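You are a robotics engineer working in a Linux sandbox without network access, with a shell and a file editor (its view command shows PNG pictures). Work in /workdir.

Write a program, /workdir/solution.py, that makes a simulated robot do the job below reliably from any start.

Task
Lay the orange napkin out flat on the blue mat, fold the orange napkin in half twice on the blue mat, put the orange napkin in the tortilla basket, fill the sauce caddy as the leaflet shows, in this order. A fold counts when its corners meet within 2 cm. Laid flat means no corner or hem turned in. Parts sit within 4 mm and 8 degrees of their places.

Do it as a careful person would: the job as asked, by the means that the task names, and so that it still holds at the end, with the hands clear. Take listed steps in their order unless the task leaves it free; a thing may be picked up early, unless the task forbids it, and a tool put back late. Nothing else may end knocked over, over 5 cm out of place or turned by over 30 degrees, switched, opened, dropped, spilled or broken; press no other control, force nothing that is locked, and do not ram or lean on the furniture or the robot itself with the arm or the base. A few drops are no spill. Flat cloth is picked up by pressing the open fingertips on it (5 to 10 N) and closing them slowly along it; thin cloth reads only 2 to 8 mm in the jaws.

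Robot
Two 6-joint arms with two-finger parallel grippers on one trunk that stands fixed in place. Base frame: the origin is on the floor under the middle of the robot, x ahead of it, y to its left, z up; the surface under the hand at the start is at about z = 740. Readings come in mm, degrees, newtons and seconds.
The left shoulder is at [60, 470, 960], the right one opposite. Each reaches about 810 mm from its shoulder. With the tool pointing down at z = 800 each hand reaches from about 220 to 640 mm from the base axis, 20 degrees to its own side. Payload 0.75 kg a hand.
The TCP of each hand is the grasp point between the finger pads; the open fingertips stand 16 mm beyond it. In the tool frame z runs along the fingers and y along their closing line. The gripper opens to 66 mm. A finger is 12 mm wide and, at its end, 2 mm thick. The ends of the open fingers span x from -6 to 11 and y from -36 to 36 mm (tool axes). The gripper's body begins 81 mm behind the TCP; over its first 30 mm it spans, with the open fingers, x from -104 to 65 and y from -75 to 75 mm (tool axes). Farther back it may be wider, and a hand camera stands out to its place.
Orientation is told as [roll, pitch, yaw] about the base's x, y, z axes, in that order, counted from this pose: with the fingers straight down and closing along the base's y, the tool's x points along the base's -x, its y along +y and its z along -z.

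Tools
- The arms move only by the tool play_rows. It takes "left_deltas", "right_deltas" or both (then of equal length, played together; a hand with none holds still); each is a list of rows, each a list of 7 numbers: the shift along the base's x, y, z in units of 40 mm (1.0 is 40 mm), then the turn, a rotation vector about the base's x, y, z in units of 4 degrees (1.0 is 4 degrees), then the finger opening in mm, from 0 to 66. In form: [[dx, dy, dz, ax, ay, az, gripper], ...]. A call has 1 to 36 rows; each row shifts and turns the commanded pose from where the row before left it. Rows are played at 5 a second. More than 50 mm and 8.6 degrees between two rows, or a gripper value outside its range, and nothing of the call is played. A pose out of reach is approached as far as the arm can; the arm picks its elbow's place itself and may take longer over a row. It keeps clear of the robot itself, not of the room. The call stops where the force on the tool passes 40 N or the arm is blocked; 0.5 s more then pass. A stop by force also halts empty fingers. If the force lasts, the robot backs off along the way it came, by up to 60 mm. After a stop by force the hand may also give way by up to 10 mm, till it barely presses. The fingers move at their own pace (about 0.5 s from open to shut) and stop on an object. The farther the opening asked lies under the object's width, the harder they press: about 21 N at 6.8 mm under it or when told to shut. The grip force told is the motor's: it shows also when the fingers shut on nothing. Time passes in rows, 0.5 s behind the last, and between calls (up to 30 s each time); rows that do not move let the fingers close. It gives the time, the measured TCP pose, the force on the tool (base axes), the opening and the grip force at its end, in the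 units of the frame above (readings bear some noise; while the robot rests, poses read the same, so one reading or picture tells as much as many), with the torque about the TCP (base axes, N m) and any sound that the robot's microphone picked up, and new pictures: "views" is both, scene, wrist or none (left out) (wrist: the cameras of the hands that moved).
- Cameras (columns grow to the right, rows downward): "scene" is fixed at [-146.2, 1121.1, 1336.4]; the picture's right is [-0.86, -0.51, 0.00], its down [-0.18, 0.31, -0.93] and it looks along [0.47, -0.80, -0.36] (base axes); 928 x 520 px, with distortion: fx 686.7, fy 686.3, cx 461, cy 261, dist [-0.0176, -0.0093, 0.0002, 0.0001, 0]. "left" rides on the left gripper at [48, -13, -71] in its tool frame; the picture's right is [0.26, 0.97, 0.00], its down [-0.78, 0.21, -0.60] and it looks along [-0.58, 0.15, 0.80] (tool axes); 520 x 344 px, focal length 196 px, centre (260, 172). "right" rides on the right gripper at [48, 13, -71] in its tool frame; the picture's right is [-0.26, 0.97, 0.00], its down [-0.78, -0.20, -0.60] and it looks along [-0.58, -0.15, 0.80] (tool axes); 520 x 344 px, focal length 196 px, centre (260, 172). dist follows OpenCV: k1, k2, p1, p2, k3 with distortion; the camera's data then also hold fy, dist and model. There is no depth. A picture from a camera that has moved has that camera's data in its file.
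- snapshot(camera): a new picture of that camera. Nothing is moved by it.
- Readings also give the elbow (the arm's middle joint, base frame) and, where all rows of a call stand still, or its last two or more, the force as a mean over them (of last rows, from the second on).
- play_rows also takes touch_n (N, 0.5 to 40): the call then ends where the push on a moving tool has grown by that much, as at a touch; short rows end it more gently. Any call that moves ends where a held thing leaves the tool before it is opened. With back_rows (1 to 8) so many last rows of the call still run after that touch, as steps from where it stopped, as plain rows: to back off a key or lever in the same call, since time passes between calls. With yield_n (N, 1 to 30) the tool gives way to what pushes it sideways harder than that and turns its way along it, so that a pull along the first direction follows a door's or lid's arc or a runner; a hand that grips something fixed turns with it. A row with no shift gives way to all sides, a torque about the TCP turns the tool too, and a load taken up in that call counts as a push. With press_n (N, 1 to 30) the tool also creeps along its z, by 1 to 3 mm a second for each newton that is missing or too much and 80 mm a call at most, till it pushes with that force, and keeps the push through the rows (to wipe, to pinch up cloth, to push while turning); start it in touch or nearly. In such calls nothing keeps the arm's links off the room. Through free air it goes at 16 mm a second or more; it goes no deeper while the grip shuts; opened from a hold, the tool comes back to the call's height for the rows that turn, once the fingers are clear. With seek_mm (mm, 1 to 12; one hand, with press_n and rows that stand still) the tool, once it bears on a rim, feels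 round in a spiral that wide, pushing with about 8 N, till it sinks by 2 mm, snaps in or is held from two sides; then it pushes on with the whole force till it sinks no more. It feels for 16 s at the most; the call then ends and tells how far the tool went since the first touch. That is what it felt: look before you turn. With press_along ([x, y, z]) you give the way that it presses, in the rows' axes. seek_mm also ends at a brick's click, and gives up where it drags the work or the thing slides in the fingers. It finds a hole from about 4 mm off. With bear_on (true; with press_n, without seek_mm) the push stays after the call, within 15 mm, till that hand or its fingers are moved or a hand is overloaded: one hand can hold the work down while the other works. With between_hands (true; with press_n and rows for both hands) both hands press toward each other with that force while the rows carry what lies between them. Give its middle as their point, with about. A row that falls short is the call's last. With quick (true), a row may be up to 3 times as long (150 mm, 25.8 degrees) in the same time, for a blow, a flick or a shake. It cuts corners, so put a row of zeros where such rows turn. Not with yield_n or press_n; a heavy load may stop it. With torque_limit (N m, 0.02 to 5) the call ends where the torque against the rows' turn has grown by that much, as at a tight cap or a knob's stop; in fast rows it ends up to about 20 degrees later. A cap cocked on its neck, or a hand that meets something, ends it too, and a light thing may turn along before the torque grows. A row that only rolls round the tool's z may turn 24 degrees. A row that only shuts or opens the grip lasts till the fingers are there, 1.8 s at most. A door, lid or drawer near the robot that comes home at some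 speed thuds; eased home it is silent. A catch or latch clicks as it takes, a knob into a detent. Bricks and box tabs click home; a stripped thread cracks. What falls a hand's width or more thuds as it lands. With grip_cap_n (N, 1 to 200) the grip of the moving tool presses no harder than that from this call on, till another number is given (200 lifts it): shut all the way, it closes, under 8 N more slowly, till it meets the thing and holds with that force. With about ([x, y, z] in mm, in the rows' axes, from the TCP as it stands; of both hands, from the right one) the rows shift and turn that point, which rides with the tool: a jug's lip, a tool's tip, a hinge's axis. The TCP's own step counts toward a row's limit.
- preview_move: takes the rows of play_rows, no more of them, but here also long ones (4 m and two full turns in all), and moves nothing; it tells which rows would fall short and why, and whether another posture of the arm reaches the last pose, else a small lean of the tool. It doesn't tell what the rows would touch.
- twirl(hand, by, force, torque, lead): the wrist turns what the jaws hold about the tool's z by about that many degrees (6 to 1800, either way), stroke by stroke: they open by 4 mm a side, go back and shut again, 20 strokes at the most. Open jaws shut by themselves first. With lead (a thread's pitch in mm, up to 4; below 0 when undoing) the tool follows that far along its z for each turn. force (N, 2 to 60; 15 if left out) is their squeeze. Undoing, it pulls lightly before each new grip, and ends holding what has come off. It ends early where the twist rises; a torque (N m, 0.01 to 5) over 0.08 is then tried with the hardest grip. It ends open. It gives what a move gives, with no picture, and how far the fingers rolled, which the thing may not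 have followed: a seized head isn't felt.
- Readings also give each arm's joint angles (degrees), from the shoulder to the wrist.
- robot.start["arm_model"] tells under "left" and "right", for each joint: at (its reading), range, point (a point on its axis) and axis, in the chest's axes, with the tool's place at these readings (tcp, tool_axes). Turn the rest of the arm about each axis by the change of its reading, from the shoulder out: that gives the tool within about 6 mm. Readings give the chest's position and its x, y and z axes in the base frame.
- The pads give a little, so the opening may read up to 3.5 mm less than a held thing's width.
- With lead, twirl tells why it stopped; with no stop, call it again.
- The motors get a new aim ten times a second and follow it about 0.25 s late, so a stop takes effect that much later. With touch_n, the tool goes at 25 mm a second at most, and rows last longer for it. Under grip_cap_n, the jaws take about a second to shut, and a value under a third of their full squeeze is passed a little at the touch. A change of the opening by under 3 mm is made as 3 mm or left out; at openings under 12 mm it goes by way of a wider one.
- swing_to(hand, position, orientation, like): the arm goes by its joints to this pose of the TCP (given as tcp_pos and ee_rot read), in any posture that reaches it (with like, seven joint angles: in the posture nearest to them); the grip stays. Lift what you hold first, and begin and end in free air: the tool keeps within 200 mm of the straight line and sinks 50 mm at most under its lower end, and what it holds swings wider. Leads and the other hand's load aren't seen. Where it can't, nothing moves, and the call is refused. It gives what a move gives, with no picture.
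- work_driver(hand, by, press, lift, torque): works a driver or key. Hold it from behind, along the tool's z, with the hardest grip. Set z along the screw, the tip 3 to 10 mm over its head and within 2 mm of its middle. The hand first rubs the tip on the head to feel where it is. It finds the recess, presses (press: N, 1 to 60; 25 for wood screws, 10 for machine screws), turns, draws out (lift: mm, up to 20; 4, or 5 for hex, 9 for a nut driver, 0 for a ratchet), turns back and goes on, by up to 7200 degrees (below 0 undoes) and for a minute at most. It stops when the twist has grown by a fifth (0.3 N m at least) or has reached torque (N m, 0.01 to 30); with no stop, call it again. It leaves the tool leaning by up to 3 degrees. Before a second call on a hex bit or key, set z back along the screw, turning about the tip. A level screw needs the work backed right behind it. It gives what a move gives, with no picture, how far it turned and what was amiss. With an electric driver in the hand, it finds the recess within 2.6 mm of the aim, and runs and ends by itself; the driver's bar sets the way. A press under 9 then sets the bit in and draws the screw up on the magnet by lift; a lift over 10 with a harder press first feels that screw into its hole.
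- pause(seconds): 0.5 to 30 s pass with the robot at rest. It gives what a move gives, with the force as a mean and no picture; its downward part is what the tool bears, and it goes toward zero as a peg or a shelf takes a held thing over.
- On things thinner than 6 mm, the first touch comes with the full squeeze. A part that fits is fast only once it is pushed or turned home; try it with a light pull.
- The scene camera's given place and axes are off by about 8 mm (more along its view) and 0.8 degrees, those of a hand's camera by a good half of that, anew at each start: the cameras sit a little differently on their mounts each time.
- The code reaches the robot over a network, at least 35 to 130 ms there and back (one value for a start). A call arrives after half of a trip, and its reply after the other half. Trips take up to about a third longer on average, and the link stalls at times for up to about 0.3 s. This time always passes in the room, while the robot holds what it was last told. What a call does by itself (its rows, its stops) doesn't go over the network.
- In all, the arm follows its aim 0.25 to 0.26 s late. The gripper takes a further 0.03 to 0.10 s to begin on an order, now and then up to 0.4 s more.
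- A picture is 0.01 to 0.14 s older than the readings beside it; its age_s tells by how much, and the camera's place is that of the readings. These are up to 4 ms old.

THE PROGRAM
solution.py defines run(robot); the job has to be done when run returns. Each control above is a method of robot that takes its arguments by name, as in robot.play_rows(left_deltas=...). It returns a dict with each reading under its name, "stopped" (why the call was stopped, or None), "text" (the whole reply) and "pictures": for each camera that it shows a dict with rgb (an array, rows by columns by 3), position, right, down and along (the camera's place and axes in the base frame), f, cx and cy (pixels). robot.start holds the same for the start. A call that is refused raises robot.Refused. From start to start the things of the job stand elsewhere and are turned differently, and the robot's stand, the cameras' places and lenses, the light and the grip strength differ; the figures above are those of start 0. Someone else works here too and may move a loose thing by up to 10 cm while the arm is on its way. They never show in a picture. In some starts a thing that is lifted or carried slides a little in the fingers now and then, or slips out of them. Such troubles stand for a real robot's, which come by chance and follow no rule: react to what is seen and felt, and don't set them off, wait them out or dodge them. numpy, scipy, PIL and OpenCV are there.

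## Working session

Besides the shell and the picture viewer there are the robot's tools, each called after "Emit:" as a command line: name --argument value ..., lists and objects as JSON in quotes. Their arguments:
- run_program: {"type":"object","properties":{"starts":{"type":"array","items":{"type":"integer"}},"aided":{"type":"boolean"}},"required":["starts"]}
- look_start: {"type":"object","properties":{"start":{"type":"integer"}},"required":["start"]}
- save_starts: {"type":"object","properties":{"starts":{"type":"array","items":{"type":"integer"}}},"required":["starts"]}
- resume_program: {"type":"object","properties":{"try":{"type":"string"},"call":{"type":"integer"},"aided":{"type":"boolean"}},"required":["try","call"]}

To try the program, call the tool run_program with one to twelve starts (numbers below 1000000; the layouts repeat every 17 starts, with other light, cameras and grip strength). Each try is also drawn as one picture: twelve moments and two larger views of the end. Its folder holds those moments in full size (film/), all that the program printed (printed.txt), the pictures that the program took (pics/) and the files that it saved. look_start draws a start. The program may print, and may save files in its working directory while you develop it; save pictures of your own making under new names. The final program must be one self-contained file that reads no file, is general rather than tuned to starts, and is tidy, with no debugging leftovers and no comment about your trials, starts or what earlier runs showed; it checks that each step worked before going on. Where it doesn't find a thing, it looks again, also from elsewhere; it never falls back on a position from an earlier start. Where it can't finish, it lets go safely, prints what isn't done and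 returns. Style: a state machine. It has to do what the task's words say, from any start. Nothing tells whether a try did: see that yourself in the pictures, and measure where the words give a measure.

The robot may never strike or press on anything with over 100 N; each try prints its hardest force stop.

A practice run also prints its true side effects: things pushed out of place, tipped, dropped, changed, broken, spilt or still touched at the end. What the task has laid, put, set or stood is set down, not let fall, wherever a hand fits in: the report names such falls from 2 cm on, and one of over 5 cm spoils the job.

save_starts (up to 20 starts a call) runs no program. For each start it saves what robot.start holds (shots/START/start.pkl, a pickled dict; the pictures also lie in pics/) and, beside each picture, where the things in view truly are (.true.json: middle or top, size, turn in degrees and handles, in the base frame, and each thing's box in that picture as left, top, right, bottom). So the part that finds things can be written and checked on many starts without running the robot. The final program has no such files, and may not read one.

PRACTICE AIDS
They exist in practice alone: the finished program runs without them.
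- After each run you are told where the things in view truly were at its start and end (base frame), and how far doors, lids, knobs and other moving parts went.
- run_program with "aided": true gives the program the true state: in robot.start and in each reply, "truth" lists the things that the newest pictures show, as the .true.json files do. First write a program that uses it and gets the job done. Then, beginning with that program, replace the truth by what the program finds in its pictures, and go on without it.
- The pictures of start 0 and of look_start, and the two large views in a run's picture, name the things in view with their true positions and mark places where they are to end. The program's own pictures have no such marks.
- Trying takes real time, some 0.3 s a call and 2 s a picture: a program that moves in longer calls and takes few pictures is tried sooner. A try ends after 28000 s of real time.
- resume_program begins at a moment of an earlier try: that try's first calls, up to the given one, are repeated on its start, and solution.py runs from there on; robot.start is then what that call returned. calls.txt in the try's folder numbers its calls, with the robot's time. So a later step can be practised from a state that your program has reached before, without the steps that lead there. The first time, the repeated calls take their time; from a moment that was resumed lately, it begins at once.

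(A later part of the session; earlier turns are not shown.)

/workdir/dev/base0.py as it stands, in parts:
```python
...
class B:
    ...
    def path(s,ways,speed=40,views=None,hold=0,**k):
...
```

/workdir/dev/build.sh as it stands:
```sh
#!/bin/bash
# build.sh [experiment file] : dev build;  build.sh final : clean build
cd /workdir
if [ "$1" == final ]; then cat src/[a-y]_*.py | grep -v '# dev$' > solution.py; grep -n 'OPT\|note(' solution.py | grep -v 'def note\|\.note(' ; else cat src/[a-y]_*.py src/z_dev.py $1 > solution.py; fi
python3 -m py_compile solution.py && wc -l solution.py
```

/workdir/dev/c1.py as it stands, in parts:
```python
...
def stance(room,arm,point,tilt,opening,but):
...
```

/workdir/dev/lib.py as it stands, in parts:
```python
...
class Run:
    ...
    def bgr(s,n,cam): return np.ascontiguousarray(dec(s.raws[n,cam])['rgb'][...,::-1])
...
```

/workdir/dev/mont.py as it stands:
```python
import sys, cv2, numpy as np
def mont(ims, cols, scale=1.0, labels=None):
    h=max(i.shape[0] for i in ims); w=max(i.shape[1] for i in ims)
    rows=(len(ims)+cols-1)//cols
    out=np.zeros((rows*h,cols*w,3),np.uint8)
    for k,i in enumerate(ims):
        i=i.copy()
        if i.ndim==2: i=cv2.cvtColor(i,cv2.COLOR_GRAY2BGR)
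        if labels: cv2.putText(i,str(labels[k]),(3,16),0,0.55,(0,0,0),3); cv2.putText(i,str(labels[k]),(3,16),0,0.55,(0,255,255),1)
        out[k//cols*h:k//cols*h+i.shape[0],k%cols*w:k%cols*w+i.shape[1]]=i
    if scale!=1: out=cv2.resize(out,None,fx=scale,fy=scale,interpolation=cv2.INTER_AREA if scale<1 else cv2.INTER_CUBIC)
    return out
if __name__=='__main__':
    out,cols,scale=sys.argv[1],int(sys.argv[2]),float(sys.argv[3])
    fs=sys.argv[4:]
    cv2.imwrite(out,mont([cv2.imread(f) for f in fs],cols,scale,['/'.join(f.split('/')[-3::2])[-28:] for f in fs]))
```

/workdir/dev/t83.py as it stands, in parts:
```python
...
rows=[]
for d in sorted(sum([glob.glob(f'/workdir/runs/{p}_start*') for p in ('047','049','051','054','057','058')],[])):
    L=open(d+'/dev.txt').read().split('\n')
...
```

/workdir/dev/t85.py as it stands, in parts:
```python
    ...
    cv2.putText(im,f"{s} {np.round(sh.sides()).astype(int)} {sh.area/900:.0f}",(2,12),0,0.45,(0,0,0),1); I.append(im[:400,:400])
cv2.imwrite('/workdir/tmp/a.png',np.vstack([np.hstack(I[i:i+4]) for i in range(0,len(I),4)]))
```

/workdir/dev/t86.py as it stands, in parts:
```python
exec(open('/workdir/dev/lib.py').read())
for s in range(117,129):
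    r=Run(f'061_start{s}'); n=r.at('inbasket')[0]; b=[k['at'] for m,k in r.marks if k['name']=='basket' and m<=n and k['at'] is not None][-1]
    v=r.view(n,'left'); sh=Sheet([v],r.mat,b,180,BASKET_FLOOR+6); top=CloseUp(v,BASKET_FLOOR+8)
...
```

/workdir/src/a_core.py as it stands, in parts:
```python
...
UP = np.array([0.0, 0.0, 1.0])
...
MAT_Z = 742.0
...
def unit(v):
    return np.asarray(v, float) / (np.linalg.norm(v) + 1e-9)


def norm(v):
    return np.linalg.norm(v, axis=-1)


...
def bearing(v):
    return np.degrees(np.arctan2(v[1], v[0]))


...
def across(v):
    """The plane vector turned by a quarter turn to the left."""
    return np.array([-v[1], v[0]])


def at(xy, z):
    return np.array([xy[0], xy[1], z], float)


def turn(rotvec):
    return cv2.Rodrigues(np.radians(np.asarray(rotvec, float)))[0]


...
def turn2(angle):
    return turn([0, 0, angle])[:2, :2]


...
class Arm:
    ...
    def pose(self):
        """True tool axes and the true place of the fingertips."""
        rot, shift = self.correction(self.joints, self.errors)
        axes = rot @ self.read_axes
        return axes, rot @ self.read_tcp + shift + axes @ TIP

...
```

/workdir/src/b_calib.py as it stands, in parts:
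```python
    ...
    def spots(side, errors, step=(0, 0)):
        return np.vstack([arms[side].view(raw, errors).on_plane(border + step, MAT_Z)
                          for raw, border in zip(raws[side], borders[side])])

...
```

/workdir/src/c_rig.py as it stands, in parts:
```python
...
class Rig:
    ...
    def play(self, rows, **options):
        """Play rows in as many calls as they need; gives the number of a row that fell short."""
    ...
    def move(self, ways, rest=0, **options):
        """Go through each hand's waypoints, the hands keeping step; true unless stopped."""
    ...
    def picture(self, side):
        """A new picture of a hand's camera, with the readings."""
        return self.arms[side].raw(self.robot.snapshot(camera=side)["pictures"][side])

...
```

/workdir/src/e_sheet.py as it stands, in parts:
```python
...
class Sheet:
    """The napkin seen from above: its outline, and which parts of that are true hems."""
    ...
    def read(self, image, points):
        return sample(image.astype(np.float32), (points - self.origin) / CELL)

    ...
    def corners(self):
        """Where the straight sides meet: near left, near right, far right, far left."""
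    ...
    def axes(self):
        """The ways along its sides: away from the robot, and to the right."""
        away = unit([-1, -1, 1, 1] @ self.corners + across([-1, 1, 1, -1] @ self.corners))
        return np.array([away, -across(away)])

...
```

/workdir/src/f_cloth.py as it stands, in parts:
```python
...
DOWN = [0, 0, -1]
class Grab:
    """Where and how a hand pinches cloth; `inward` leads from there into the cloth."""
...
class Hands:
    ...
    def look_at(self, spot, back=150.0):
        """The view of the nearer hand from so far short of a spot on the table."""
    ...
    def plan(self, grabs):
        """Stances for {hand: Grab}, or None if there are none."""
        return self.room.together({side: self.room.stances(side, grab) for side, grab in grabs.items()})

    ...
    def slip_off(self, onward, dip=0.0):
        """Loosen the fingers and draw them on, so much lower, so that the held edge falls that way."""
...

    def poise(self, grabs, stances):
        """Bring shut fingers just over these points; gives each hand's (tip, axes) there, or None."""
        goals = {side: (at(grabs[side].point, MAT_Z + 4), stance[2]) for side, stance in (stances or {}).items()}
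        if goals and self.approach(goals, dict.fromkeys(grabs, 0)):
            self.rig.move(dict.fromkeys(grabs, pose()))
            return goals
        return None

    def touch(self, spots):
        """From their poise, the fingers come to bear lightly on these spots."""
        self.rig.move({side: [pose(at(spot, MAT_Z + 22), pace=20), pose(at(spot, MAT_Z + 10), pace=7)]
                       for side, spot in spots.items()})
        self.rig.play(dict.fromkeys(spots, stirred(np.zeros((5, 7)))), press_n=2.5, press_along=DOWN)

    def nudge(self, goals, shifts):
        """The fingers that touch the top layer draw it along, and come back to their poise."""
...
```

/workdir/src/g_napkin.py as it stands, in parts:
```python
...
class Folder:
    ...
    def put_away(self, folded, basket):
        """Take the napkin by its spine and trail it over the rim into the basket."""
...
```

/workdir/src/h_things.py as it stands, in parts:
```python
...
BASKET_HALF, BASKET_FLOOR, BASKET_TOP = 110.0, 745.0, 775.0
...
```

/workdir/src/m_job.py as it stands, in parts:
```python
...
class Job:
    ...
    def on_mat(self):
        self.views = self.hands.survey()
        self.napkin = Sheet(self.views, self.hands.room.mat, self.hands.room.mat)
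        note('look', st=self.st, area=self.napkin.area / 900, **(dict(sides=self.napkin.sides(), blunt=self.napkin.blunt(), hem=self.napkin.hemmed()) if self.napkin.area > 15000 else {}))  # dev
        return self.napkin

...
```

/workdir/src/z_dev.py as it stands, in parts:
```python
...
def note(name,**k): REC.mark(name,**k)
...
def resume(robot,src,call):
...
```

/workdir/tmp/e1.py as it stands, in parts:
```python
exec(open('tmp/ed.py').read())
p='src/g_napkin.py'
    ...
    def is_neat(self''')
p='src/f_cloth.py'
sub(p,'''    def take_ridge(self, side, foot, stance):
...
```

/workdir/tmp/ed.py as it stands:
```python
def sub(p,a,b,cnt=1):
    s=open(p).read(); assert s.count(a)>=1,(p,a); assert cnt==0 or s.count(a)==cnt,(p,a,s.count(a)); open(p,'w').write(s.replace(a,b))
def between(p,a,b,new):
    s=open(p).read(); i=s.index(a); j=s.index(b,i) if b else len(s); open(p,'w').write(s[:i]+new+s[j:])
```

```bash
cd /workdir && cat src/d_room.py; grep "^== look" runs/058_start112/dev.txt | cut -c1-250 | head -14
```

```text
# ---------------------------------------------------------------- keeping clear

LEAFLET_WIDTH, LEAFLET_TOP, LEAFLET_SLOPE = 440.0, 1010.0, 0.33
TRUNK = np.array([85.0, 960.0])    # its front and its top


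class Room:
    """What stands round the mat, and hand poses that keep clear of it."""

    def __init__(self, arms, mat):
        self.arms, self.mat = arms, mat
        self.leaflet = mat[:2] + [MAT_HALF[0] + 5, -LEAFLET_WIDTH / 2], along(90)
        self.leaflet_seen = False
        self.posts = {}    # for each thing, rows of x, y, radius and top that cover it

    def to_leaflet(self, points, height):
        """About how far these points are from the leaflet; below 0 behind it."""
        end, direction = self.leaflet
        beside, before = np.moveaxis((points - end) @ np.c_[direction, across(direction)], -1, 0)
        return functools.reduce(np.maximum, [0.95 * (before + LEAFLET_SLOPE * (height - TABLE_Z)),
                                             height - LEAFLET_TOP, -beside - 20, beside - LEAFLET_WIDTH])

    def posts_but(self, name):
        return np.vstack([rows for other, rows in self.posts.items() if other != name] + [np.zeros((1, 4))])

    def gap(self, balls, but=None):
        """The least distance from these balls to the things on the table, the leaflet and the trunk."""
        (centres, radii), posts = balls, self.posts_but(but)
        beside = np.maximum(norm(centres[:, None, :2] - posts[:, :2]) - posts[:, 2], 0)
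        above = np.maximum(centres[:, 2:] - posts[:, 3], 0)
        trunk = (centres[:, [0, 2]] - TRUNK).max(1)
        return (np.min([self.to_leaflet(centres[:, :2], centres[:, 2]), np.hypot(beside, above).min(1), trunk], 0)
                - radii).min()

    def blank_out(self, views, names):
        """Mark the leaflet and the named things as not seen in these views."""
        (end, direction), circle = self.leaflet, along(np.arange(0, 360, 30)).T
        lean = at(-LEAFLET_SLOPE * across(direction), 1) * (LEAFLET_TOP - TABLE_Z)
        solids = [[at(end + (first + width) * direction + 8 * across(direction), TABLE_Z) + rise * lean
                   for width in (0, 40) for rise in (0, 1)] for first in np.arange(-35, LEAFLET_WIDTH, 40)]
        solids += [[at(post[:2] + (post[2] + 5) * way, z) for way in circle for z in (TABLE_Z, post[3] + 5)]
                   for name in names for post in np.array(self.posts.get(name, []))]
        for view, solid in itertools.product(views, solids):
            if ((solid - view.position) @ view.axes[:, 2]).min() > 30:
                cv2.fillConvexPoly(view.free, cv2.convexHull(np.int32(view.project(solid))), 0)

    def highest(self, start, end, but=None):
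        """The top of the tallest thing near the line between two places."""
        posts = self.posts_but(but)
        near = norm(np.linspace(start, end, 30)[:, None] - posts[:, :2]).min(0) < posts[:, 2] + 70
        return posts[near, 3].max(initial=TABLE_Z)

    def grip_cost(self, side, point, heading, tilt, opening, name):
        """How awkward it is to have the fingers so on both sides of that point of a thing."""
        arm, axes = self.arms[side], tool(heading, tilt)
        tip, twist = point + 12 * axes[:, 2], wrap(heading - arm.outward(point))
        if max(arm.overreach(axes, tip), arm.overreach(axes, tip + 45 * UP)) > -4 or abs(twist) > 153:
            return np.inf
        balls = arm.balls(axes, tip, opening)
        gap, (wrist, *_, elbow) = self.gap(balls, but=name), balls[0][-8:]
        bend = np.degrees(np.arccos(unit(wrist - elbow) @ axes[:, 2]))
        cost = (max(20 - gap, 0) / 5) ** 2 + (twist / 80) ** 2
        cost += (max(210 - norm((wrist - arm.shoulder)[:2]), 0) / 15) ** 2
        return cost + (max(35 - bend, 0) / 10) ** 2 + (max(bend - 105, 0) / 5) ** 2 if gap > -3 else np.inf

    def astride(self, side, point, tilt, opening, name):
        """The best (cost, heading) for tilted fingers on both sides of an upright thing."""
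        return min((self.grip_cost(side, point, heading, tilt, opening, name), heading)
                   for heading in self.arms[side].outward(point) + np.arange(-152, 153, 8.0))

    def stances(self, side, grab):
        """Poses for a Grab, best first: (cost, heading, axes, balls)."""
        arm, tip, heading, found = self.arms[side], at(grab.point, MAT_Z), grab.heading, []
        outward, cant = arm.outward(tip), turn(grab.roll)
        for own in heading + 180 * np.round((outward - heading) / 180) + np.arange(-100, 101, 10.0):
            for tilt in np.arange(-24, 43, 6.0) if abs(own - outward) <= 100 else ():
                axes = cant @ tool(own, tilt)
                if arm.overreach(axes, tip) <= 0:
                    balls = arm.balls(axes, tip, grab.opening)
                    gap = self.gap(balls)
                    if gap > 8:
                        cost = (wrap(own - heading, 180) / grab.strict) ** 2 + ((tilt - grab.tilt) / 30) ** 2
                        cost += ((own - outward) / 150) ** 2 + (max(25 - gap, 0) / 12) ** 2
                        found.append((cost, own, axes, balls))
        return sorted(found, key=lambda stance: stance[0])

    def together(self, choices):
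        """The cheapest stances of one or two hands that leave room between them, or None."""
        if len(choices) == 1:
            return next(({side: found[0]} for side, found in choices.items() if found), None)
        pairs = sorted(itertools.product(choices["left"][:60], choices["right"][:60]),
                       key=lambda pair: pair[0][0] + pair[1][0])
        return next((dict(zip(HANDS, pair)) for pair in pairs[:1500]
                     if apart(pair[0][3], pair[1][3]) > 25), None)

    def carrying(self, tips, headings):
        """Tool axes for shut hands at these points, near the given headings and well clear."""
        best = -np.inf, None
        for share, lean in itertools.product((1, 0.6, 0.3, 0), (0, 12, 24, 36, -12)):
            axes, balls = {}, []
            for side, tip in tips.items():
                arm = self.arms[side]
                outward = arm.outward(tip)
                heading = outward + share * np.clip(wrap(headings[side] - outward), -115, 115)
                axes[side] = arm.leaned(tip, tool(heading), lean)
                balls.append(arm.balls(axes[side], tip, 30))
            gap = min([self.gap(b) for b in balls] + [apart(*balls) - 15] * (len(balls) - 1)
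                      if len(balls) > 1 else [self.gap(balls[0])])
            if gap > 12:
                return axes
            best = max(best, (gap, axes), key=lambda entry: entry[0])
        return best[1]
== look st=spread area=6.3 C[[609,392,742],[561,264,742],[653,257,768],[707,330,741]] P[91,92,116,137,142,160] D160 o0.31
== look st=spread area=25.5 sides=[115.5,244.2,84.6,241.5] blunt=[3.5,10.2,14.6,13.0] hem=[1.0,0.9,0.0,0.3,0.0,0.6,0.1,0.9] C[[559,99,742],[507,95,751],[418,-32,743],[461,-59,743]] P[51,52,155,161,186,192] D192 o0.26
== look st=spread area=35.3 sides=[208.7,177.8,277.4,114.1] blunt=[23.6,21.8,1.0,20.7] hem=[0.3,1.0,0.7,0.4,0.0,0.0,0.0,0.0] C[[572,93,748],[532,108,748],[535,-156,744],[445,-31,742]] P[43,154,164,177,252,264] D264 o0.35
== look st=spread area=73.5 sides=[260.7,274.8,238.3,256.6] blunt=[4.9,1.5,4.6,5.8] hem=[1.0,1.0,1.0,1.0,0.0,0.0,0.8,0.7] C[[575,55,744],[346,126,745],[293,-116,743],[536,-144,750]] P[203,240,245,248,330,330] D330 o0.74
== look st=spread area=81.9 sides=[254.4,291.3,259.2,281.7] blunt=[8.9,1.5,1.1,4.3] hem=[1.0,1.0,1.0,1.0,1.0,0.4,0.1,0.9] C[[309,73,745],[549,92,751],[576,-143,743],[281,-138,743]] P[213,237,241,295,343,353] D353 o0.83
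== look st=spread area=95.9 sides=[288.3,294.3,292.1,285.5] blunt=[4.6,6.1,1.3,5.3] hem=[1.0,1.0,1.0,1.0,1.0,0.9,1.0,1.0] C[[296,139,749],[275,-141,749],[564,-166,751],[564,119,750]] P[269,281,285,290,389,406] D406 o0.95
== look st=check_halved area=49.7 sides=[299.1,145.0,298.9,147.0] blunt=[4.3,4.5,3.0,3.9] hem=[1.0,1.0,0.9,1.0,1.0,1.0,1.0,1.0] C[[312,104,752],[315,-162,744],[316,-184,743],[312,109,743]] P[5,22,266,271,288,293] D293 o0.5
== look st=check_folded area=25.3 sides=[148.2,152.4,147.5,152.7] blunt=[3.7,5.9,4.6,1.1] hem=[1.0,1.0,1.0,1.0,1.0,1.0,0.2,0.0] C[[329,-50,750],[332,-79,748],[317,-80,745],[322,-72,750]] P[9,12,15,23,29,32] D33 o0.26
```

```bash
cd /workdir && mkdir -p old59 && cp src/*.py old59/ && python3 - <<'E'
exec(open('tmp/ed.py').read())
p='src/f_cloth.py'
sub(p,'''    def poise(self, grabs, stances):
        """Bring shut fingers just over these points; gives each hand's (tip, axes) there, or None."""
        goals = {side: (at(grabs[side].point, MAT_Z + 4), stance[2]) for side, stance in (stances or {}).items()}''','''    def poise(self, grabs, stances, z=MAT_Z):
        """Bring shut fingers just over these points; gives each hand's (tip, axes) there, or None."""
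        goals = {side: (at(grabs[side].point, z + 4), stance[2]) for side, stance in (stances or {}).items()}''')
sub(p,'''    def touch(self, spots):
        """From their poise, the fingers come to bear lightly on these spots."""
        self.rig.move({side: [pose(at(spot, MAT_Z + 22), pace=20), pose(at(spot, MAT_Z + 10), pace=7)]''','''    def touch(self, spots, z=MAT_Z):
        """From their poise, the fingers come to bear lightly on these spots."""
        self.rig.move({side: [pose(at(spot, z + 22), pace=20), pose(at(spot, z + 10), pace=7)]''')
E
cat > dev/g21.py <<'E'
def run(robot):
    num=int(re.search(r'start(\d+)',os.getcwd()).group(1))
    job,state=resume(robot,f'058_start{num}',{112:189}[num]); hands,rig=job.hands,job.rig; job.st='comb'; globals()['JOB']=job
    job.on_mat(); job.folder.put_away(job.napkin,job.basket)
    def look():
        view=hands.look_at(job.basket[:2],back=0); return Sheet([view],hands.room.mat,job.basket,180,BASKET_FLOOR+6)
    folded=look(); (away,rw),corner=folded.axes,folded.corners[1]; A=np.array([away,rw]).T; C0=REC.corners()
    def say(t):
        rig.picture('left'); C=REC.corners(); print(t,REC.t,np.round((C[:,:2]-corner)@A,1).tolist(),C[:,2].round().tolist(),round(norm(C[:,None,:2]-C[None,:,:2]).max(),1),'tip',np.round((rig.tip('left')[:2]-corner)@A,1),rig.tip('left')[2].round(1),flush=True)
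    say('in'); Z=BASKET_FLOOR+4
    spot=corner+42*away-45*rw; grabs={'left':Grab(spot,rw,0,strict=60)}
    goals=hands.poise(grabs,hands.plan(grabs),Z); say('poised')
    for kind,shift in (('press',10*rw),('press',-10*away),('skim',-25*rw),('skim',25*rw),('press',-10*rw),('press',10*away)):
        hands.touch({'left':spot},Z); say(' touched')
        if kind=='press': hands.nudge(goals,{'left':shift})
        else:
            tip=rig.tip('left')+1*UP; rig.move({'left':pose(tip,pace=4)}); say(' lifted'); rig.move({'left':pose(tip+at(shift,0),pace=6)}); say(' skimmed')
            rig.move({'left':[pose(rig.tip('left')+22*UP,pace=11),pose(goals['left'][0]+20*UP,pace=16)]})
        say(f'{kind} {np.round(shift@A)}')
    look()
E
dev/build.sh dev/g21.py
```

```text
2811 solution.py
```

Emit:
resume_program --try "058_start112" --call 189 --aided true

```text
start 112: the program ran to its end; ended at 393 s after 64 calls; force stops 0; side effects: none; picture: runs/062_start112/film.png
truly, at the start (base frame, mm): orange napkin middle [626.0, 282.0, 756.0], its own corners [[609.0, 392.0, 742.0], [561.0, 264.0, 742.0], [653.0, 257.0, 768.0], [707.0, 330.0, 741.0]], 31% lying open; blue mat top [435.0, -25.0, 742.0], turned -90.0 degrees; tortilla basket top [374.0, 339.0, 745.0], turned -101.0 degrees; sauce caddy middle [555.0, -408.0, 770.0], turned 6.0 degrees; red sauce bottle middle [336.0, -434.0, 801.0], turned -9.0 degrees; green sauce bottle middle [418.0, -577.0, 801.0], turned -168.0 degrees; yellow sauce bottle middle [394.0, -421.0, 801.0], turned 99.0 degrees; salt shaker middle [277.0, -450.0, 774.0], turned 87.0 degrees; pepper shaker middle [315.0, -328.0, 774.0], turned -46.0 degrees; chili shaker middle [484.0, -298.0, 774.0], turned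 98.0 degrees; tortilla basket middle [374.0, 339.0, 757.0], turned -101.0 degrees; sauce caddy leaflet middle [794.0, -191.0, 873.0], turned -88.0 degrees
truly, at the end (base frame, mm): orange napkin middle [373.0, 335.0, 750.0], its own corners [[309.0, 264.0, 751.0], [318.0, 270.0, 755.0], [315.0, 257.0, 755.0], [313.0, 262.0, 756.0]], 25% lying open; blue mat top [435.0, -25.0, 742.0], turned -90.0 degrees; tortilla basket top [374.0, 339.0, 745.0], turned -101.0 degrees; sauce caddy middle [555.0, -408.0, 770.0], turned 6.0 degrees; red sauce bottle middle [336.0, -434.0, 801.0], turned -9.0 degrees; green sauce bottle middle [418.0, -577.0, 801.0], turned -168.0 degrees; yellow sauce bottle middle [394.0, -421.0, 801.0], turned 99.0 degrees; salt shaker middle [277.0, -450.0, 774.0], turned 87.0 degrees; pepper shaker middle [315.0, -328.0, 774.0], turned -46.0 degrees; chili shaker middle [484.0, -298.0, 774.0], turned 98.0 degrees; tortilla basket middle [374.0, 339.0, 757.0], turned -101.0 degrees
in 348.8 [[-6.4, -8.9], [8.6, -16.1], [-1.2, -2.2], [-1.6, -7.3]] [751.0, 760.0, 758.0, 758.0] 17.0 tip [ 71.5 -77.9] 985.2
poised 352.9 [[-6.4, -8.9], [8.6, -16.1], [-1.2, -2.2], [-1.6, -7.3]] [751.0, 760.0, 758.0, 758.0] 17.0 tip [ 43.5 -45. ] 773.0
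 touched 355.7 [[-6.4, -8.9], [8.6, -16.1], [-2.2, -2.3], [-2.7, -6.4]] [751.0, 759.0, 757.0, 757.0] 17.5 tip [ 39.1 -45.5] 753.0
press [-0. 10.] 358.4 [[-6.4, -8.9], [4.3, -13.6], [-1.2, -2.2], [-2.7, -6.4]] [751.0, 756.0, 756.0, 757.0] 12.6 tip [ 42.1 -43.4] 773.9
 touched 361.2 [[-6.4, -8.9], [4.3, -13.6], [-1.2, -2.2], [-2.7, -6.4]] [751.0, 756.0, 756.0, 757.0] 12.6 tip [ 41.2 -47.2] 754.9
press [-10.   0.] 365.3 [[-6.4, -8.9], [4.4, -14.6], [-1.2, -2.2], [-2.7, -6.4]] [751.0, 756.0, 756.0, 757.0] 13.6 tip [ 41.7 -44.2] 770.8
 touched 368.1 [[-6.4, -8.9], [4.4, -14.6], [-1.2, -2.2], [-2.7, -6.4]] [751.0, 756.0, 756.0, 757.0] 13.6 tip [ 41.8 -45.9] 754.5
 lifted 368.9 [[-6.4, -8.9], [4.4, -14.6], [-1.2, -2.2], [-2.7, -6.4]] [751.0, 756.0, 756.0, 757.0] 13.6 tip [ 39.8 -47.1] 755.8
 skimmed 370.3 [[-6.4, -8.9], [4.4, -14.6], [-1.2, -2.2], [-2.7, -6.4]] [751.0, 756.0, 756.0, 757.0] 13.6 tip [ 43.2 -69.2] 757.2
skim [ -0. -25.] 371.7 [[-6.4, -8.9], [4.4, -14.6], [-1.2, -2.2], [-2.7, -6.4]] [751.0, 756.0, 756.0, 757.0] 13.6 tip [ 42.3 -44.8] 773.7
 touched 374.5 [[-6.4, -8.9], [4.4, -14.6], [-1.2, -2.2], [-2.7, -6.4]] [751.0, 756.0, 756.0, 757.0] 13.6 tip [ 41.5 -45.3] 753.3
 lifted 375.3 [[-6.4, -8.9], [4.4, -14.6], [-1.2, -2.2], [-2.7, -6.4]] [751.0, 756.0, 756.0, 757.0] 13.6 tip [ 39.8 -46.4] 754.5
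 skimmed 376.9 [[-6.4, -8.9], [3.1, -12.7], [-1.4, -0.2], [-2.8, -5.4]] [751.0, 754.0, 753.0, 755.0] 13.3 tip [ 43.7 -20. ] 755.7
skim [ 0. 25.] 378.3 [[-6.4, -8.9], [3.3, -13.7], [-1.3, -1.2], [-2.7, -6.4]] [751.0, 755.0, 755.0, 756.0] 13.3 tip [ 41.7 -44.6] 771.9
 touched 381.1 [[-6.4, -8.9], [3.3, -13.7], [-1.3, -1.2], [-2.7, -6.4]] [751.0, 755.0, 755.0, 756.0] 13.3 tip [ 41.3 -45.8] 754.2
press [  0. -10.] 384.0 [[-6.4, -8.9], [3.3, -13.7], [-1.3, -1.2], [-2.7, -6.4]] [751.0, 755.0, 755.0, 756.0] 13.3 tip [ 41.  -46.4] 772.4
 touched 386.8 [[-6.4, -8.9], [3.3, -13.7], [-1.3, -1.2], [-2.7, -6.4]] [751.0, 755.0, 755.0, 756.0] 13.3 tip [ 41.7 -43.6] 756.7
press [10. -0.] 389.6 [[-6.4, -8.9], [3.3, -13.7], [-1.3, -1.2], [-2.7, -6.4]] [751.0, 755.0, 755.0, 756.0] 13.3 tip [ 42.3 -44.5] 774.8
```

```bash
cd /workdir && cat > dev/g21.py <<'E'
def run(robot):
    num=int(re.search(r'start(\d+)',os.getcwd()).group(1))
    job,state=resume(robot,f'058_start{num}',{112:189}[num]); hands,rig=job.hands,job.rig; job.st='comb'; globals()['JOB']=job
    job.on_mat(); job.folder.put_away(job.napkin,job.basket)
    def look():
        view=hands.look_at(job.basket[:2],back=0); note('inb'); return Sheet([view],hands.room.mat,job.basket,180,BASKET_FLOOR+6)
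    folded=look(); (away,rw),corner=folded.axes,folded.corners[1]; A=np.array([away,rw]).T; C0=REC.corners()
    def say(t):
        rig.picture('left'); C=REC.corners(); print(t,REC.t,np.round((C[:,:2]-corner)@A).astype(int).tolist(),C[:,2].round().astype(int).tolist(),round(norm(C[:,None,:2]-C[None,:,:2]).max(),1),'tip',np.round((rig.tip('left')[:2]-corner)@A),rig.tip('left')[2].round(1),flush=True)
    say('in'); Z=BASKET_FLOOR+4
    spot=corner+42*away-45*rw; grabs={'left':Grab(spot,rw,0,strict=60)}
    goals=hands.poise(grabs,hands.plan(grabs),Z)
    for F,spot,shift in ((2.5,corner+50*away-75*rw,20*rw),(5,corner+42*away-55*rw,20*rw),(8,corner+42*away-55*rw,20*rw)):
        hands.touch({'left':spot},Z); say(' touched')
        for k in range(3):
            rig.play({'left':[[*shift/2/160,0,0,0,0,0]]*4},press_n=F,press_along=DOWN); say(' drawn')
        rig.move({'left':[pose(rig.tip('left')+22*UP,pace=11),pose(goals['left'][0]+20*UP,pace=16)]})
        say(f'{F} {np.round(shift@A)}')
    look()
E
dev/build.sh dev/g21.py
```

```text
2810 solution.py
```

Emit:
resume_program --try "058_start112" --call 189 --aided true

```text
start 112: the program ran to its end; ended at 382 s after 53 calls; force stops 0; side effects: none; picture: runs/063_start112/film.png
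truly, at the start (base frame, mm): orange napkin middle [626.0, 282.0, 756.0], its own corners [[609.0, 392.0, 742.0], [561.0, 264.0, 742.0], [653.0, 257.0, 768.0], [707.0, 330.0, 741.0]], 31% lying open; blue mat top [435.0, -25.0, 742.0], turned -90.0 degrees; tortilla basket top [374.0, 339.0, 745.0], turned -101.0 degrees; sauce caddy middle [555.0, -408.0, 770.0], turned 6.0 degrees; red sauce bottle middle [336.0, -434.0, 801.0], turned -9.0 degrees; green sauce bottle middle [418.0, -577.0, 801.0], turned -168.0 degrees; yellow sauce bottle middle [394.0, -421.0, 801.0], turned 99.0 degrees; salt shaker middle [277.0, -450.0, 774.0], turned 87.0 degrees; pepper shaker middle [315.0, -328.0, 774.0], turned -46.0 degrees; chili shaker middle [484.0, -298.0, 774.0], turned 98.0 degrees; tortilla basket middle [374.0, 339.0, 757.0], turned -101.0 degrees; sauce caddy leaflet middle [794.0, -191.0, 873.0], turned -88.0 degrees
truly, at the end (base frame, mm): orange napkin middle [380.0, 295.0, 752.0], its own corners [[310.0, 245.0, 747.0], [328.0, 251.0, 757.0], [318.0, 243.0, 752.0], [316.0, 243.0, 752.0]], 23% lying open; blue mat top [435.0, -25.0, 742.0], turned -90.0 degrees; tortilla basket top [374.0, 339.0, 745.0], turned -101.0 degrees; sauce caddy middle [555.0, -408.0, 770.0], turned 6.0 degrees; red sauce bottle middle [336.0, -434.0, 801.0], turned -9.0 degrees; green sauce bottle middle [418.0, -577.0, 801.0], turned -168.0 degrees; yellow sauce bottle middle [394.0, -421.0, 801.0], turned 99.0 degrees; salt shaker middle [277.0, -450.0, 774.0], turned 87.0 degrees; pepper shaker middle [315.0, -328.0, 774.0], turned -46.0 degrees; chili shaker middle [484.0, -298.0, 774.0], turned 98.0 degrees; tortilla basket middle [374.0, 339.0, 757.0], turned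 -101.0 degrees
in 348.8 [[-7, -8], [9, -12], [0, 0], [-1, -3]] [753, 757, 758, 758] 16.5 tip [ 71. -70.] 984.9
 touched 356.1 [[-7, -8], [9, -12], [0, 0], [-1, -3]] [753, 757, 758, 758] 16.5 tip [ 47. -75.] 752.4
 drawn 357.5 [[-7, -8], [9, -12], [0, 0], [-1, -3]] [753, 757, 758, 758] 16.5 tip [ 49. -65.] 749.1
 drawn 358.9 [[-4, -3], [12, -6], [3, 5], [1, 3]] [752, 757, 757, 757] 16.3 tip [ 51. -56.] 746.5
 drawn 360.3 [[-4, 7], [12, 4], [3, 15], [2, 13]] [752, 757, 757, 757] 16.3 tip [ 51. -46.] 746.1
2.5 [-0. 20.] 361.6 [[-4, 8], [12, 4], [3, 15], [2, 13]] [752, 756, 756, 757] 16.5 tip [ 42. -44.] 772.0
 touched 364.4 [[-4, 8], [12, 4], [3, 15], [2, 13]] [752, 756, 756, 757] 16.5 tip [ 42. -56.] 754.6
 drawn 365.8 [[-4, 8], [12, 4], [3, 15], [2, 13]] [752, 756, 757, 757] 16.5 tip [ 43. -47.] 746.6
 drawn 367.1 [[1, 18], [17, 14], [8, 25], [7, 23]] [752, 756, 757, 757] 16.5 tip [ 46. -37.] 746.1
 drawn 368.6 [[0, 26], [16, 21], [9, 28], [7, 27]] [750, 751, 757, 757] 16.8 tip [ 46. -27.] 745.9
5 [-0. 20.] 370.0 [[1, 26], [16, 21], [9, 28], [8, 27]] [751, 751, 756, 757] 15.8 tip [ 42. -45.] 772.2
 touched 372.8 [[1, 26], [16, 21], [9, 28], [8, 27]] [751, 751, 756, 757] 15.8 tip [ 42. -56.] 755.1
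 drawn 374.2 [[1, 26], [17, 21], [9, 28], [8, 27]] [751, 751, 756, 756] 16.8 tip [ 45. -47.] 745.7
 drawn 375.6 [[1, 26], [19, 20], [10, 28], [8, 28]] [749, 755, 754, 754] 19.0 tip [ 48. -37.] 746.0
 drawn 377.0 [[2, 26], [20, 21], [10, 28], [8, 28]] [748, 757, 753, 752] 18.7 tip [ 48. -27.] 745.8
8 [-0. 20.] 378.4 [[2, 26], [20, 20], [10, 28], [8, 28]] [747, 757, 752, 752] 19.0 tip [ 44. -45.] 773.0
```

```bash
cd /workdir && cat dev/lib.py | head -50; cat > dev/t89.py <<'E'
exec(open('/workdir/dev/lib.py').read())
import sys
for d in sorted(sum([glob.glob(f'/workdir/runs/{p}_start*') for p in sys.argv[1:]],[])):
    r=Run(os.path.basename(d)); F=None; out=''
    for n,k in r.marks:
        if k['name']=='look' and k['st']=='spread': F=r.corners[n]
        if k['name']=='look' and k['st']=='check_folded':
            o=np.argsort(F[:,0]); near=o[:2][np.argsort(-F[o[:2],1])]; far=o[2:][np.argsort(-F[o[2:],1])]; order=[near[0],far[0],far[1],near[1]]
            Q=r.corners[n][order]; a=np.radians(-33); R=np.array([[np.cos(a),np.sin(a)],[-np.sin(a),np.cos(a)]]); q0=Q[:,:2]@R.T
        if k['name']=='basket' and k['at'] is not None: BA=k['at'][2]
        if k['name']=='pinch' and k['k']=='S': w=k['w']
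        if k['name']=='taken':
            q1=k['_c'][order][:,:2]@R.T
        if k['name']=='inbasket':
            a=np.radians(BA); R2=np.array([[np.cos(a),np.sin(a)],[-np.sin(a),np.cos(a)]]); q2=r.corners[n][order][:,:2]@R2.T
            f=lambda q:str(np.round(q).astype(int).tolist()).replace(' ','')
            rel=lambda q:(q-q[1:3].mean(0))[[0,3]]
            print(d[-3:],'mat',f(rel(q0)),'pinch moved y',f((q1-q0)[:,1]),'x',f((q1-q0)[:,0]),'w',w,'basket',f(rel(q2)),'BA',round(BA))
E
python3 dev/t89.py 061 058
```

```text
import glob, pickle, json, sys, os
for _f in sorted(glob.glob('/workdir/src/[a-y]_*.py')): exec(compile(open(_f).read(),_f,'exec'))
sys.path.insert(0,'/workdir/dev')
from mont import mont
np.set_printoptions(precision=1,suppress=True,linewidth=200)
def start_of(s): return pickle.load(open(f'/workdir/shots/{s}/start.pkl','rb'))
def truth(s):
    T={}
    for c in ['scene','left','right']:
        for t in json.load(open(f'/workdir/shots/{s%17}/pics/000_{c}.true.json'))['things']:
            T[t['name']+('T' if 'top' in t else '')]=t
    return T
def read_log(d):
    f=open(glob.glob(f'/workdir/runs/{d}')[0]+'/log.pkl','rb'); L=[]
    while True:
        try: L.append(pickle.load(f))
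        except Exception: return L
def dec(p): return dict(p,rgb=np.ascontiguousarray(cv2.imdecode(np.frombuffer(p['rgb'],np.uint8),1)[...,::-1]))
class Run:
    "replays a log: views[(call,cam)], marks"
    def __init__(s,d):
        s.dir=glob.glob(f'/workdir/runs/{d}')[0]; s.L=read_log(d); s.num=int(s.dir.split('start')[1].split('_')[0]); s.marks=[(n,k) for n,name,k,r in s.L if name=='mark']
        cal=[k for n,k in s.marks if '_arms' in k]
        st=s.L[0][3]
        if 'arm_model' not in st: st=start_of(s.num%17)
        s.arms={h:Arm(h,st) for h in HANDS}
        if cal:
            for h in HANDS: s.arms[h].errors=cal[-1]['_arms'][h]
            s.mat=cal[-1]['mat']
        s.raws={}; s.corners={}; s.replies={}; s.poses={}; c=None
        for n,name,k,r in s.L:
            if name=='mark': continue
            s.replies[n]=r
            if 'left_tcp_pos' in r:
                for a in s.arms.values(): a.note(r)
            s.poses[n]={h:a.pose() for h,a in s.arms.items()}
            for t in r.get('truth') or []:
                if 'napkin' in t['name']: c=np.array(t['own_corners'])
            s.corners[n]=c
            for cam,p in r['pictures'].items(): s.raws[n,cam]=s.arms[cam].raw(p) if cam in HANDS else p
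    def view(s,n,cam):
        p=dec(s.raws[n,cam])
        return s.arms[cam].view(p) if cam in HANDS else View(p,np.c_[p['right'],p['down'],p['along']],p['position'])
    def bgr(s,n,cam): return np.ascontiguousarray(dec(s.raws[n,cam])['rgb'][...,::-1])
    def at(s,name): return [n for n,k in s.marks if k['name']==name]
def topview(v,x0=200,x1=720,y0=-320,y1=280,res=1.5,z=744):
    X,Y=np.meshgrid(np.arange(x1,x0,-res),np.arange(y1,y0,-res),indexing='ij')
    px=v.project(np.stack([X,Y,np.full_like(X,z)],-1)).astype(np.float32)
    im=cv2.remap(np.ascontiguousarray(v.rgb[...,::-1]),px[...,0],px[...,1],cv2.INTER_LINEAR)
    return im,(lambda p:(int(round((y1-p[1])/res)),int(round((x1-p[0])/res))))
105 mat [[18,8],[3,-4]] pinch moved y [0,-9,-8,-6] x [-2,0,-2,-1] w (2.7, 2.7, 2.5) basket [[6,6],[3,9]] BA 9
106 mat [[3,6],[0,-5]] pinch moved y [-1,-5,-11,-11] x [-1,0,1,2] w (3.1, 3.1, 2.4) basket [[-2,6],[0,7]] BA 6
107 mat [[-1,10],[4,1]] pinch moved y [1,-2,-1,0] x [-1,1,0,1] w (3.7, 2.4, 2.4) basket [[-1,6],[7,9]] BA 12
108 mat [[-2,4],[4,5]] pinch moved y [1,-1,1,4] x [-1,1,0,0] w (3.6, 3.6, 3.1) basket [[-4,2],[2,12]] BA -3
109 mat [[0,17],[-2,6]] pinch moved y [-4,-5,-5,-9] x [-1,-2,-2,-3] w (3.8, 3.8, 3.0) basket [[-4,14],[-8,18]] BA 0
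110 mat [[1,11],[0,0]] pinch moved y [-1,0,0,-1] x [-2,-1,-1,-1] w (2.7, 2.7, 2.6) basket [[1,8],[0,-1]] BA 0
111 mat [[-7,14],[2,8]] pinch moved y [1,-1,-1,2] x [-1,0,0,3] w (2.7, 2.7, 2.7) basket [[-4,3],[5,11]] BA -9
112 mat [[-6,27],[12,4]] pinch moved y [-2,-2,-2,0] x [0,1,1,-1] w (2.5, 2.5, 2.5) basket [[-3,5],[9,9]] BA -9
113 mat [[-3,5],[-2,-2]] pinch moved y [0,-4,-6,-2] x [-1,1,0,0] w (2.5, 2.5, 2.2) basket [[-5,3],[5,8]] BA 9
114 mat [[-27,8],[3,8]] pinch moved y [0,-8,-6,7] x [0,-1,-1,7] w (7.9, 7.9, 7.6) basket [[-24,5],[-8,46]] BA 0
117 mat [[9,7],[4,1]] pinch moved y [-1,-4,-4,-6] x [1,0,-1,-3] w (7.0, 7.0, 6.6) basket [[8,3],[-28,27]] BA 0
118 mat [[-6,3],[2,1]] pinch moved y [1,-1,-1,5] x [-1,1,0,0] w (4.0, 3.8, 2.8) basket [[-9,0],[1,13]] BA 9
119 mat [[-2,5],[0,6]] pinch moved y [0,-9,-8,-6] x [0,0,0,-1] w (3.2, 3.0, 3.0) basket [[0,-5],[-4,18]] BA -9
120 mat [[11,14],[-1,-3]] pinch moved y [0,-2,-5,-5] x [0,0,0,2] w (4.1, 4.1, 2.3) basket [[8,16],[-7,10]] BA -15
121 mat [[-1,4],[-4,-3]] pinch moved y [0,-2,-4,-3] x [-2,-1,0,-1] w (8.5, 8.5, 7.8) basket [[-1,-5],[-5,10]] BA -6
122 mat [[4,7],[4,3]] pinch moved y [1,-3,-2,0] x [-1,1,1,0] w (2.7, 2.7, 2.7) basket [[0,3],[5,11]] BA 12
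123 mat [[-7,5],[11,5]] pinch moved y [0,-3,-2,-2] x [0,-1,-1,-1] w (2.8, 2.8, 2.8) basket [[-9,3],[12,12]] BA 6
124 mat [[0,4],[1,-3]] pinch moved y [0,-7,-9,-9] x [0,2,2,3] w (3.2, 3.2, 3.2) basket [[1,-1],[3,8]] BA 12
125 mat [[4,5],[4,2]] pinch moved y [0,-13,-13,-16] x [0,5,5,5] w (9.1, 2.4, 2.2) basket [[-3,14],[-1,14]] BA -3
126 mat [[2,6],[1,2]] pinch moved y [-1,-7,-10,-13] x [1,2,1,0] w (3.3, 3.3, 3.0) basket [[-2,6],[-4,12]] BA 0
127 mat [[0,6],[-3,1]] pinch moved y [0,-8,-10,-8] x [0,1,2,0] w (2.9, 2.9, 2.9) basket [[0,8],[-6,16]] BA 0
128 mat [[-7,6],[6,-5]] pinch moved y [1,-1,-3,-2] x [-3,-1,-1,-1] w (3.0, 3.0, 2.7) basket [[-4,-4],[8,-3]] BA -9
```

```bash
cd /workdir && cat > dev/g22.py <<'E'
def run(robot):
    num=int(re.search(r'start(\d+)',os.getcwd()).group(1))
    job,state=resume(robot,f'058_start{num}',{112:189}[num]); hands,rig=job.hands,job.rig; job.st='comb'; globals()['JOB']=job
    job.on_mat(); order=[0,3,2,1]; base=[None]
    def say(t):
        rig.picture('left'); C=REC.corners()[order]; h=np.radians(bearing(rig.axes('left')[:2,1])); d=unit(rig.tip('left')[:2]-C[:,:2].mean(0)); d=turn2(-24)@d; A=np.array([-across(d),d]).T
        q=C[:,:2]@A; print(t,REC.t,np.round(q-q[1:3].mean(0)).astype(int).tolist(),C[:,2].round().astype(int).tolist(),round(norm(C[:,None,:2]-C[None,:,:2]).max(),1),'len',np.round(norm(C[:,:2]-rig.tip('left')[:2])),'w',rig.arms['left'].width,flush=True)
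    def lay_down(ways,onward):
        way=ways['left']; say('taken')
        for a,b in ((0,4),(4,8),(8,11),(11,14)):
            rig.move({'left':way[a:b]}); say(b)
        step=at(onward,0); tip=rig.tip('left')
        for w in ([pose(grip=14),pose(tip,pace=7)],[pose(tip+14*step,pace=7)],[pose(tip+26*step,grip=20,pace=7)],[pose(tip+28*step+50*UP,grip=40,pace=16)]):
            rig.move({'left':w}); say('slip')
        hands.headings={}
    job.folder.lay_down=lay_down
    job.folder.put_away(job.napkin,job.basket)
E
dev/build.sh dev/g22.py
```

```text
2808 solution.py
```

Emit:
resume_program --try "058_start112" --call 189 --aided true

```text
start 112: the program ran to its end; ended at 351 s after 28 calls; force stops 0; side effects: none; picture: runs/064_start112/film.png
truly, at the start (base frame, mm): orange napkin middle [626.0, 282.0, 756.0], its own corners [[609.0, 392.0, 742.0], [561.0, 264.0, 742.0], [653.0, 257.0, 768.0], [707.0, 330.0, 741.0]], 31% lying open; blue mat top [435.0, -25.0, 742.0], turned -90.0 degrees; tortilla basket top [374.0, 339.0, 745.0], turned -101.0 degrees; sauce caddy middle [555.0, -408.0, 770.0], turned 6.0 degrees; red sauce bottle middle [336.0, -434.0, 801.0], turned -9.0 degrees; green sauce bottle middle [418.0, -577.0, 801.0], turned -168.0 degrees; yellow sauce bottle middle [394.0, -421.0, 801.0], turned 99.0 degrees; salt shaker middle [277.0, -450.0, 774.0], turned 87.0 degrees; pepper shaker middle [315.0, -328.0, 774.0], turned -46.0 degrees; chili shaker middle [484.0, -298.0, 774.0], turned 98.0 degrees; tortilla basket middle [374.0, 339.0, 757.0], turned -101.0 degrees; sauce caddy leaflet middle [794.0, -191.0, 873.0], turned -88.0 degrees
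truly, at the end (base frame, mm): orange napkin middle [376.0, 345.0, 750.0], its own corners [[311.0, 273.0, 751.0], [327.0, 279.0, 756.0], [318.0, 268.0, 757.0], [318.0, 269.0, 756.0]], 25% lying open; blue mat top [435.0, -25.0, 742.0], turned -90.0 degrees; tortilla basket top [374.0, 339.0, 745.0], turned -101.0 degrees; sauce caddy middle [555.0, -408.0, 770.0], turned 6.0 degrees; red sauce bottle middle [336.0, -434.0, 801.0], turned -9.0 degrees; green sauce bottle middle [418.0, -577.0, 801.0], turned -168.0 degrees; yellow sauce bottle middle [394.0, -421.0, 801.0], turned 99.0 degrees; salt shaker middle [277.0, -450.0, 774.0], turned 87.0 degrees; pepper shaker middle [315.0, -328.0, 774.0], turned -46.0 degrees; chili shaker middle [484.0, -298.0, 774.0], turned 98.0 degrees; tortilla basket middle [374.0, 339.0, 757.0], turned -101.0 degrees
taken 337.2 [[-26, 6], [-4, 2], [4, -2], [0, 10]] [749, 749, 744, 747] 31.6 len [108. 119. 127. 114.] w 3.4
4 339.7 [[-11, 0], [-2, 1], [2, -1], [-2, 13]] [750, 752, 752, 753] 15.3 len [129. 132. 135. 121.] w 3.4
8 342.1 [[-10, -2], [-2, 0], [2, 0], [-4, 12]] [747, 749, 748, 747] 15.3 len [114. 116. 117. 104.] w 2.5
11 344.1 [[-10, 0], [-1, 0], [1, 0], [-3, 12]] [743, 743, 743, 744] 14.1 len [114. 117. 118. 105.] w 2.5
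14 346.2 [[-8, -3], [0, 0], [0, 0], [-4, 14]] [751, 756, 757, 757] 17.5 len [132. 131. 132. 117.] w 2.5
slip 347.4 [[-8, -3], [0, 0], [0, 0], [-3, 13]] [751, 756, 757, 756] 17.1 len [132. 132. 133. 119.] w 13.4
slip 348.4 [[-8, -3], [0, 0], [0, 0], [-3, 14]] [751, 756, 757, 756] 17.1 len [143. 143. 144. 130.] w 13.4
slip 349.4 [[-8, -3], [0, 0], [0, 0], [-3, 14]] [751, 756, 757, 756] 17.1 len [155. 156. 157. 143.] w 19.6
slip 350.8 [[-8, -3], [0, 0], [0, 0], [-3, 14]] [751, 756, 757, 756] 17.1 len [158. 158. 159. 145.] w 39.5
```

```bash
cd /workdir && cat > dev/g22.py <<'E'
def run(robot):
    num=int(re.search(r'start(\d+)',os.getcwd()).group(1))
    job,state=resume(robot,f'058_start{num}',{112:189}[num]); hands,rig=job.hands,job.rig; job.st='comb'; globals()['JOB']=job
    job.on_mat(); order=[0,3,2,1]; base=[None]
    def say(t):
        rig.picture('left'); C=REC.corners()[order]; d=unit(rig.tip('left')[:2]-C[:,:2].mean(0)); d=turn2(-24)@d; A=np.array([-across(d),d]).T
        q=C[:,:2]@A; print(t,REC.t,np.round(q-q[1:3].mean(0)).astype(int).tolist(),C[:,2].round().astype(int).tolist(),round(norm(C[:,None,:2]-C[None,:,:2]).max(),1),'len',np.round(norm(C[:,:2]-rig.tip('left')[:2])),'w',rig.arms['left'].width,np.round(rig.axes('left')[:,2],2),np.round(rig.arms['left'].joints),flush=True)
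    def lay_down(ways,onward):
        way=ways['left']; say('taken'); line=at(across(onward),0)
        rig.move({'left':way[:10]}); say(10)
        for k,lean in ((10,-12),(11,-24),(12,-32),(13,-32)):
            tip,axes,_,pace=way[k]; rig.move({'left':pose(tip,turn(line*lean)@axes,pace=pace)}); say(k)
        rig.move({'left':pose(tip-5*at(onward,0),axes,pace=8)}); say('upright')
        hands.slip_off(onward); say('off')
    job.folder.lay_down=lay_down
    job.folder.put_away(job.napkin,job.basket)
    hands.look_at(job.basket[:2],back=0)
E
dev/build.sh dev/g22.py
```

```text
2808 solution.py
```

Emit:
resume_program --try "058_start112" --call 189 --aided true

```text
start 112: the program ran to its end; ended at 354 s after 28 calls; force stops 0; side effects: none; picture: runs/065_start112/film.png
truly, at the start (base frame, mm): orange napkin middle [626.0, 282.0, 756.0], its own corners [[609.0, 392.0, 742.0], [561.0, 264.0, 742.0], [653.0, 257.0, 768.0], [707.0, 330.0, 741.0]], 31% lying open; blue mat top [435.0, -25.0, 742.0], turned -90.0 degrees; tortilla basket top [374.0, 339.0, 745.0], turned -101.0 degrees; sauce caddy middle [555.0, -408.0, 770.0], turned 6.0 degrees; red sauce bottle middle [336.0, -434.0, 801.0], turned -9.0 degrees; green sauce bottle middle [418.0, -577.0, 801.0], turned -168.0 degrees; yellow sauce bottle middle [394.0, -421.0, 801.0], turned 99.0 degrees; salt shaker middle [277.0, -450.0, 774.0], turned 87.0 degrees; pepper shaker middle [315.0, -328.0, 774.0], turned -46.0 degrees; chili shaker middle [484.0, -298.0, 774.0], turned 98.0 degrees; tortilla basket middle [374.0, 339.0, 757.0], turned -101.0 degrees; sauce caddy leaflet middle [794.0, -191.0, 873.0], turned -88.0 degrees
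truly, at the end (base frame, mm): orange napkin middle [376.0, 345.0, 750.0], its own corners [[310.0, 280.0, 753.0], [325.0, 279.0, 755.0], [315.0, 269.0, 757.0], [316.0, 269.0, 755.0]], 25% lying open; blue mat top [435.0, -25.0, 742.0], turned -90.0 degrees; tortilla basket top [374.0, 339.0, 745.0], turned -101.0 degrees; sauce caddy middle [555.0, -408.0, 770.0], turned 6.0 degrees; red sauce bottle middle [336.0, -434.0, 801.0], turned -9.0 degrees; green sauce bottle middle [418.0, -577.0, 801.0], turned -168.0 degrees; yellow sauce bottle middle [394.0, -421.0, 801.0], turned 99.0 degrees; salt shaker middle [277.0, -450.0, 774.0], turned 87.0 degrees; pepper shaker middle [315.0, -328.0, 774.0], turned -46.0 degrees; chili shaker middle [484.0, -298.0, 774.0], turned 98.0 degrees; tortilla basket middle [374.0, 339.0, 757.0], turned -101.0 degrees
taken 337.2 [[-26, 7], [-4, 2], [4, -2], [0, 11]] [748, 749, 745, 746] 31.6 len [109. 122. 129. 116.] w 3.1 [ 0.09 -0.16 -0.98] [54. 65. 38. -1. 68. 23.]
10 342.1 [[-22, 6], [-2, 1], [2, -1], [-3, 13]] [743, 749, 747, 747] 25.0 len [103. 115. 117. 103.] w 3.1 [-0.  0. -1.] [ 36.  24. 106.  -3.  52.  43.]
10 343.3 [[-22, 5], [-1, 0], [1, 0], [-4, 12]] [741, 744, 744, 745] 23.8 len [104. 117. 118. 105.] w 3.1 [ 0.04  0.2  -0.98] [ 38.  23. 108. -16.  56.  53.]
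11 344.5 [[-3, -12], [0, 0], [0, 0], [-1, 2]] [788, 798, 801, 790] 14.8 len [86. 76. 75. 73.] w 3.1 [ 0.07  0.4  -0.91] [ 40.  26. 109. -27.  60.  61.]
12 345.7 [[-10, -5], [0, 0], [0, 0], [-4, 9]] [756, 770, 772, 763] 15.3 len [117. 116. 117. 107.] w 3.1 [ 0.07  0.53 -0.85] [ 40.  29. 111. -34.  62.  64.]
13 346.9 [[-13, 2], [0, 1], [0, -1], [-2, 14]] [754, 758, 760, 757] 16.1 len [123. 128. 130. 116.] w 3.1 [ 0.09  0.52 -0.85] [ 35.  29. 116. -39.  56.  60.]
upright 348.4 [[-12, 1], [0, 0], [0, 0], [-3, 13]] [753, 755, 757, 755] 15.0 len [123. 129. 129. 116.] w 3.1 [-0.    0.01 -1.  ] [ 18.  21. 123.  -4.  38.  18.]
off 351.2 [[-12, 2], [0, 0], [0, 0], [-2, 14]] [753, 755, 757, 755] 15.0 len [147. 153. 153. 140.] w 40.0 [-0. -0. -1.] [ 13.  13. 122.  -3.  46.  13.]
```

```bash
cd /workdir && cat > dev/t90.py <<'E'
exec(open('/workdir/dev/lib.py').read())
I=[]
for d in ['058_start110','061_start128','061_start119','061_start127','061_start124','058_start111','061_start121','061_start117']:
    r=Run(d); n=r.at('taken')[0]; t=[m for m in r.at('tuck') if m<n][-1]
    for m in (t,n):
        im=cv2.resize(r.bgr(m,'left')[20:260,100:420][::-1,::-1],None,fx=1.25,fy=1.25); cv2.putText(im,d[-3:],(2,14),0,0.5,(255,255,255),1); I.append(im)
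cv2.imwrite('/workdir/tmp/a.png',np.vstack([np.hstack(I[i:i+4]) for i in range(0,len(I),4)]))
E
python3 dev/t90.py
```

```text
(no output)
```

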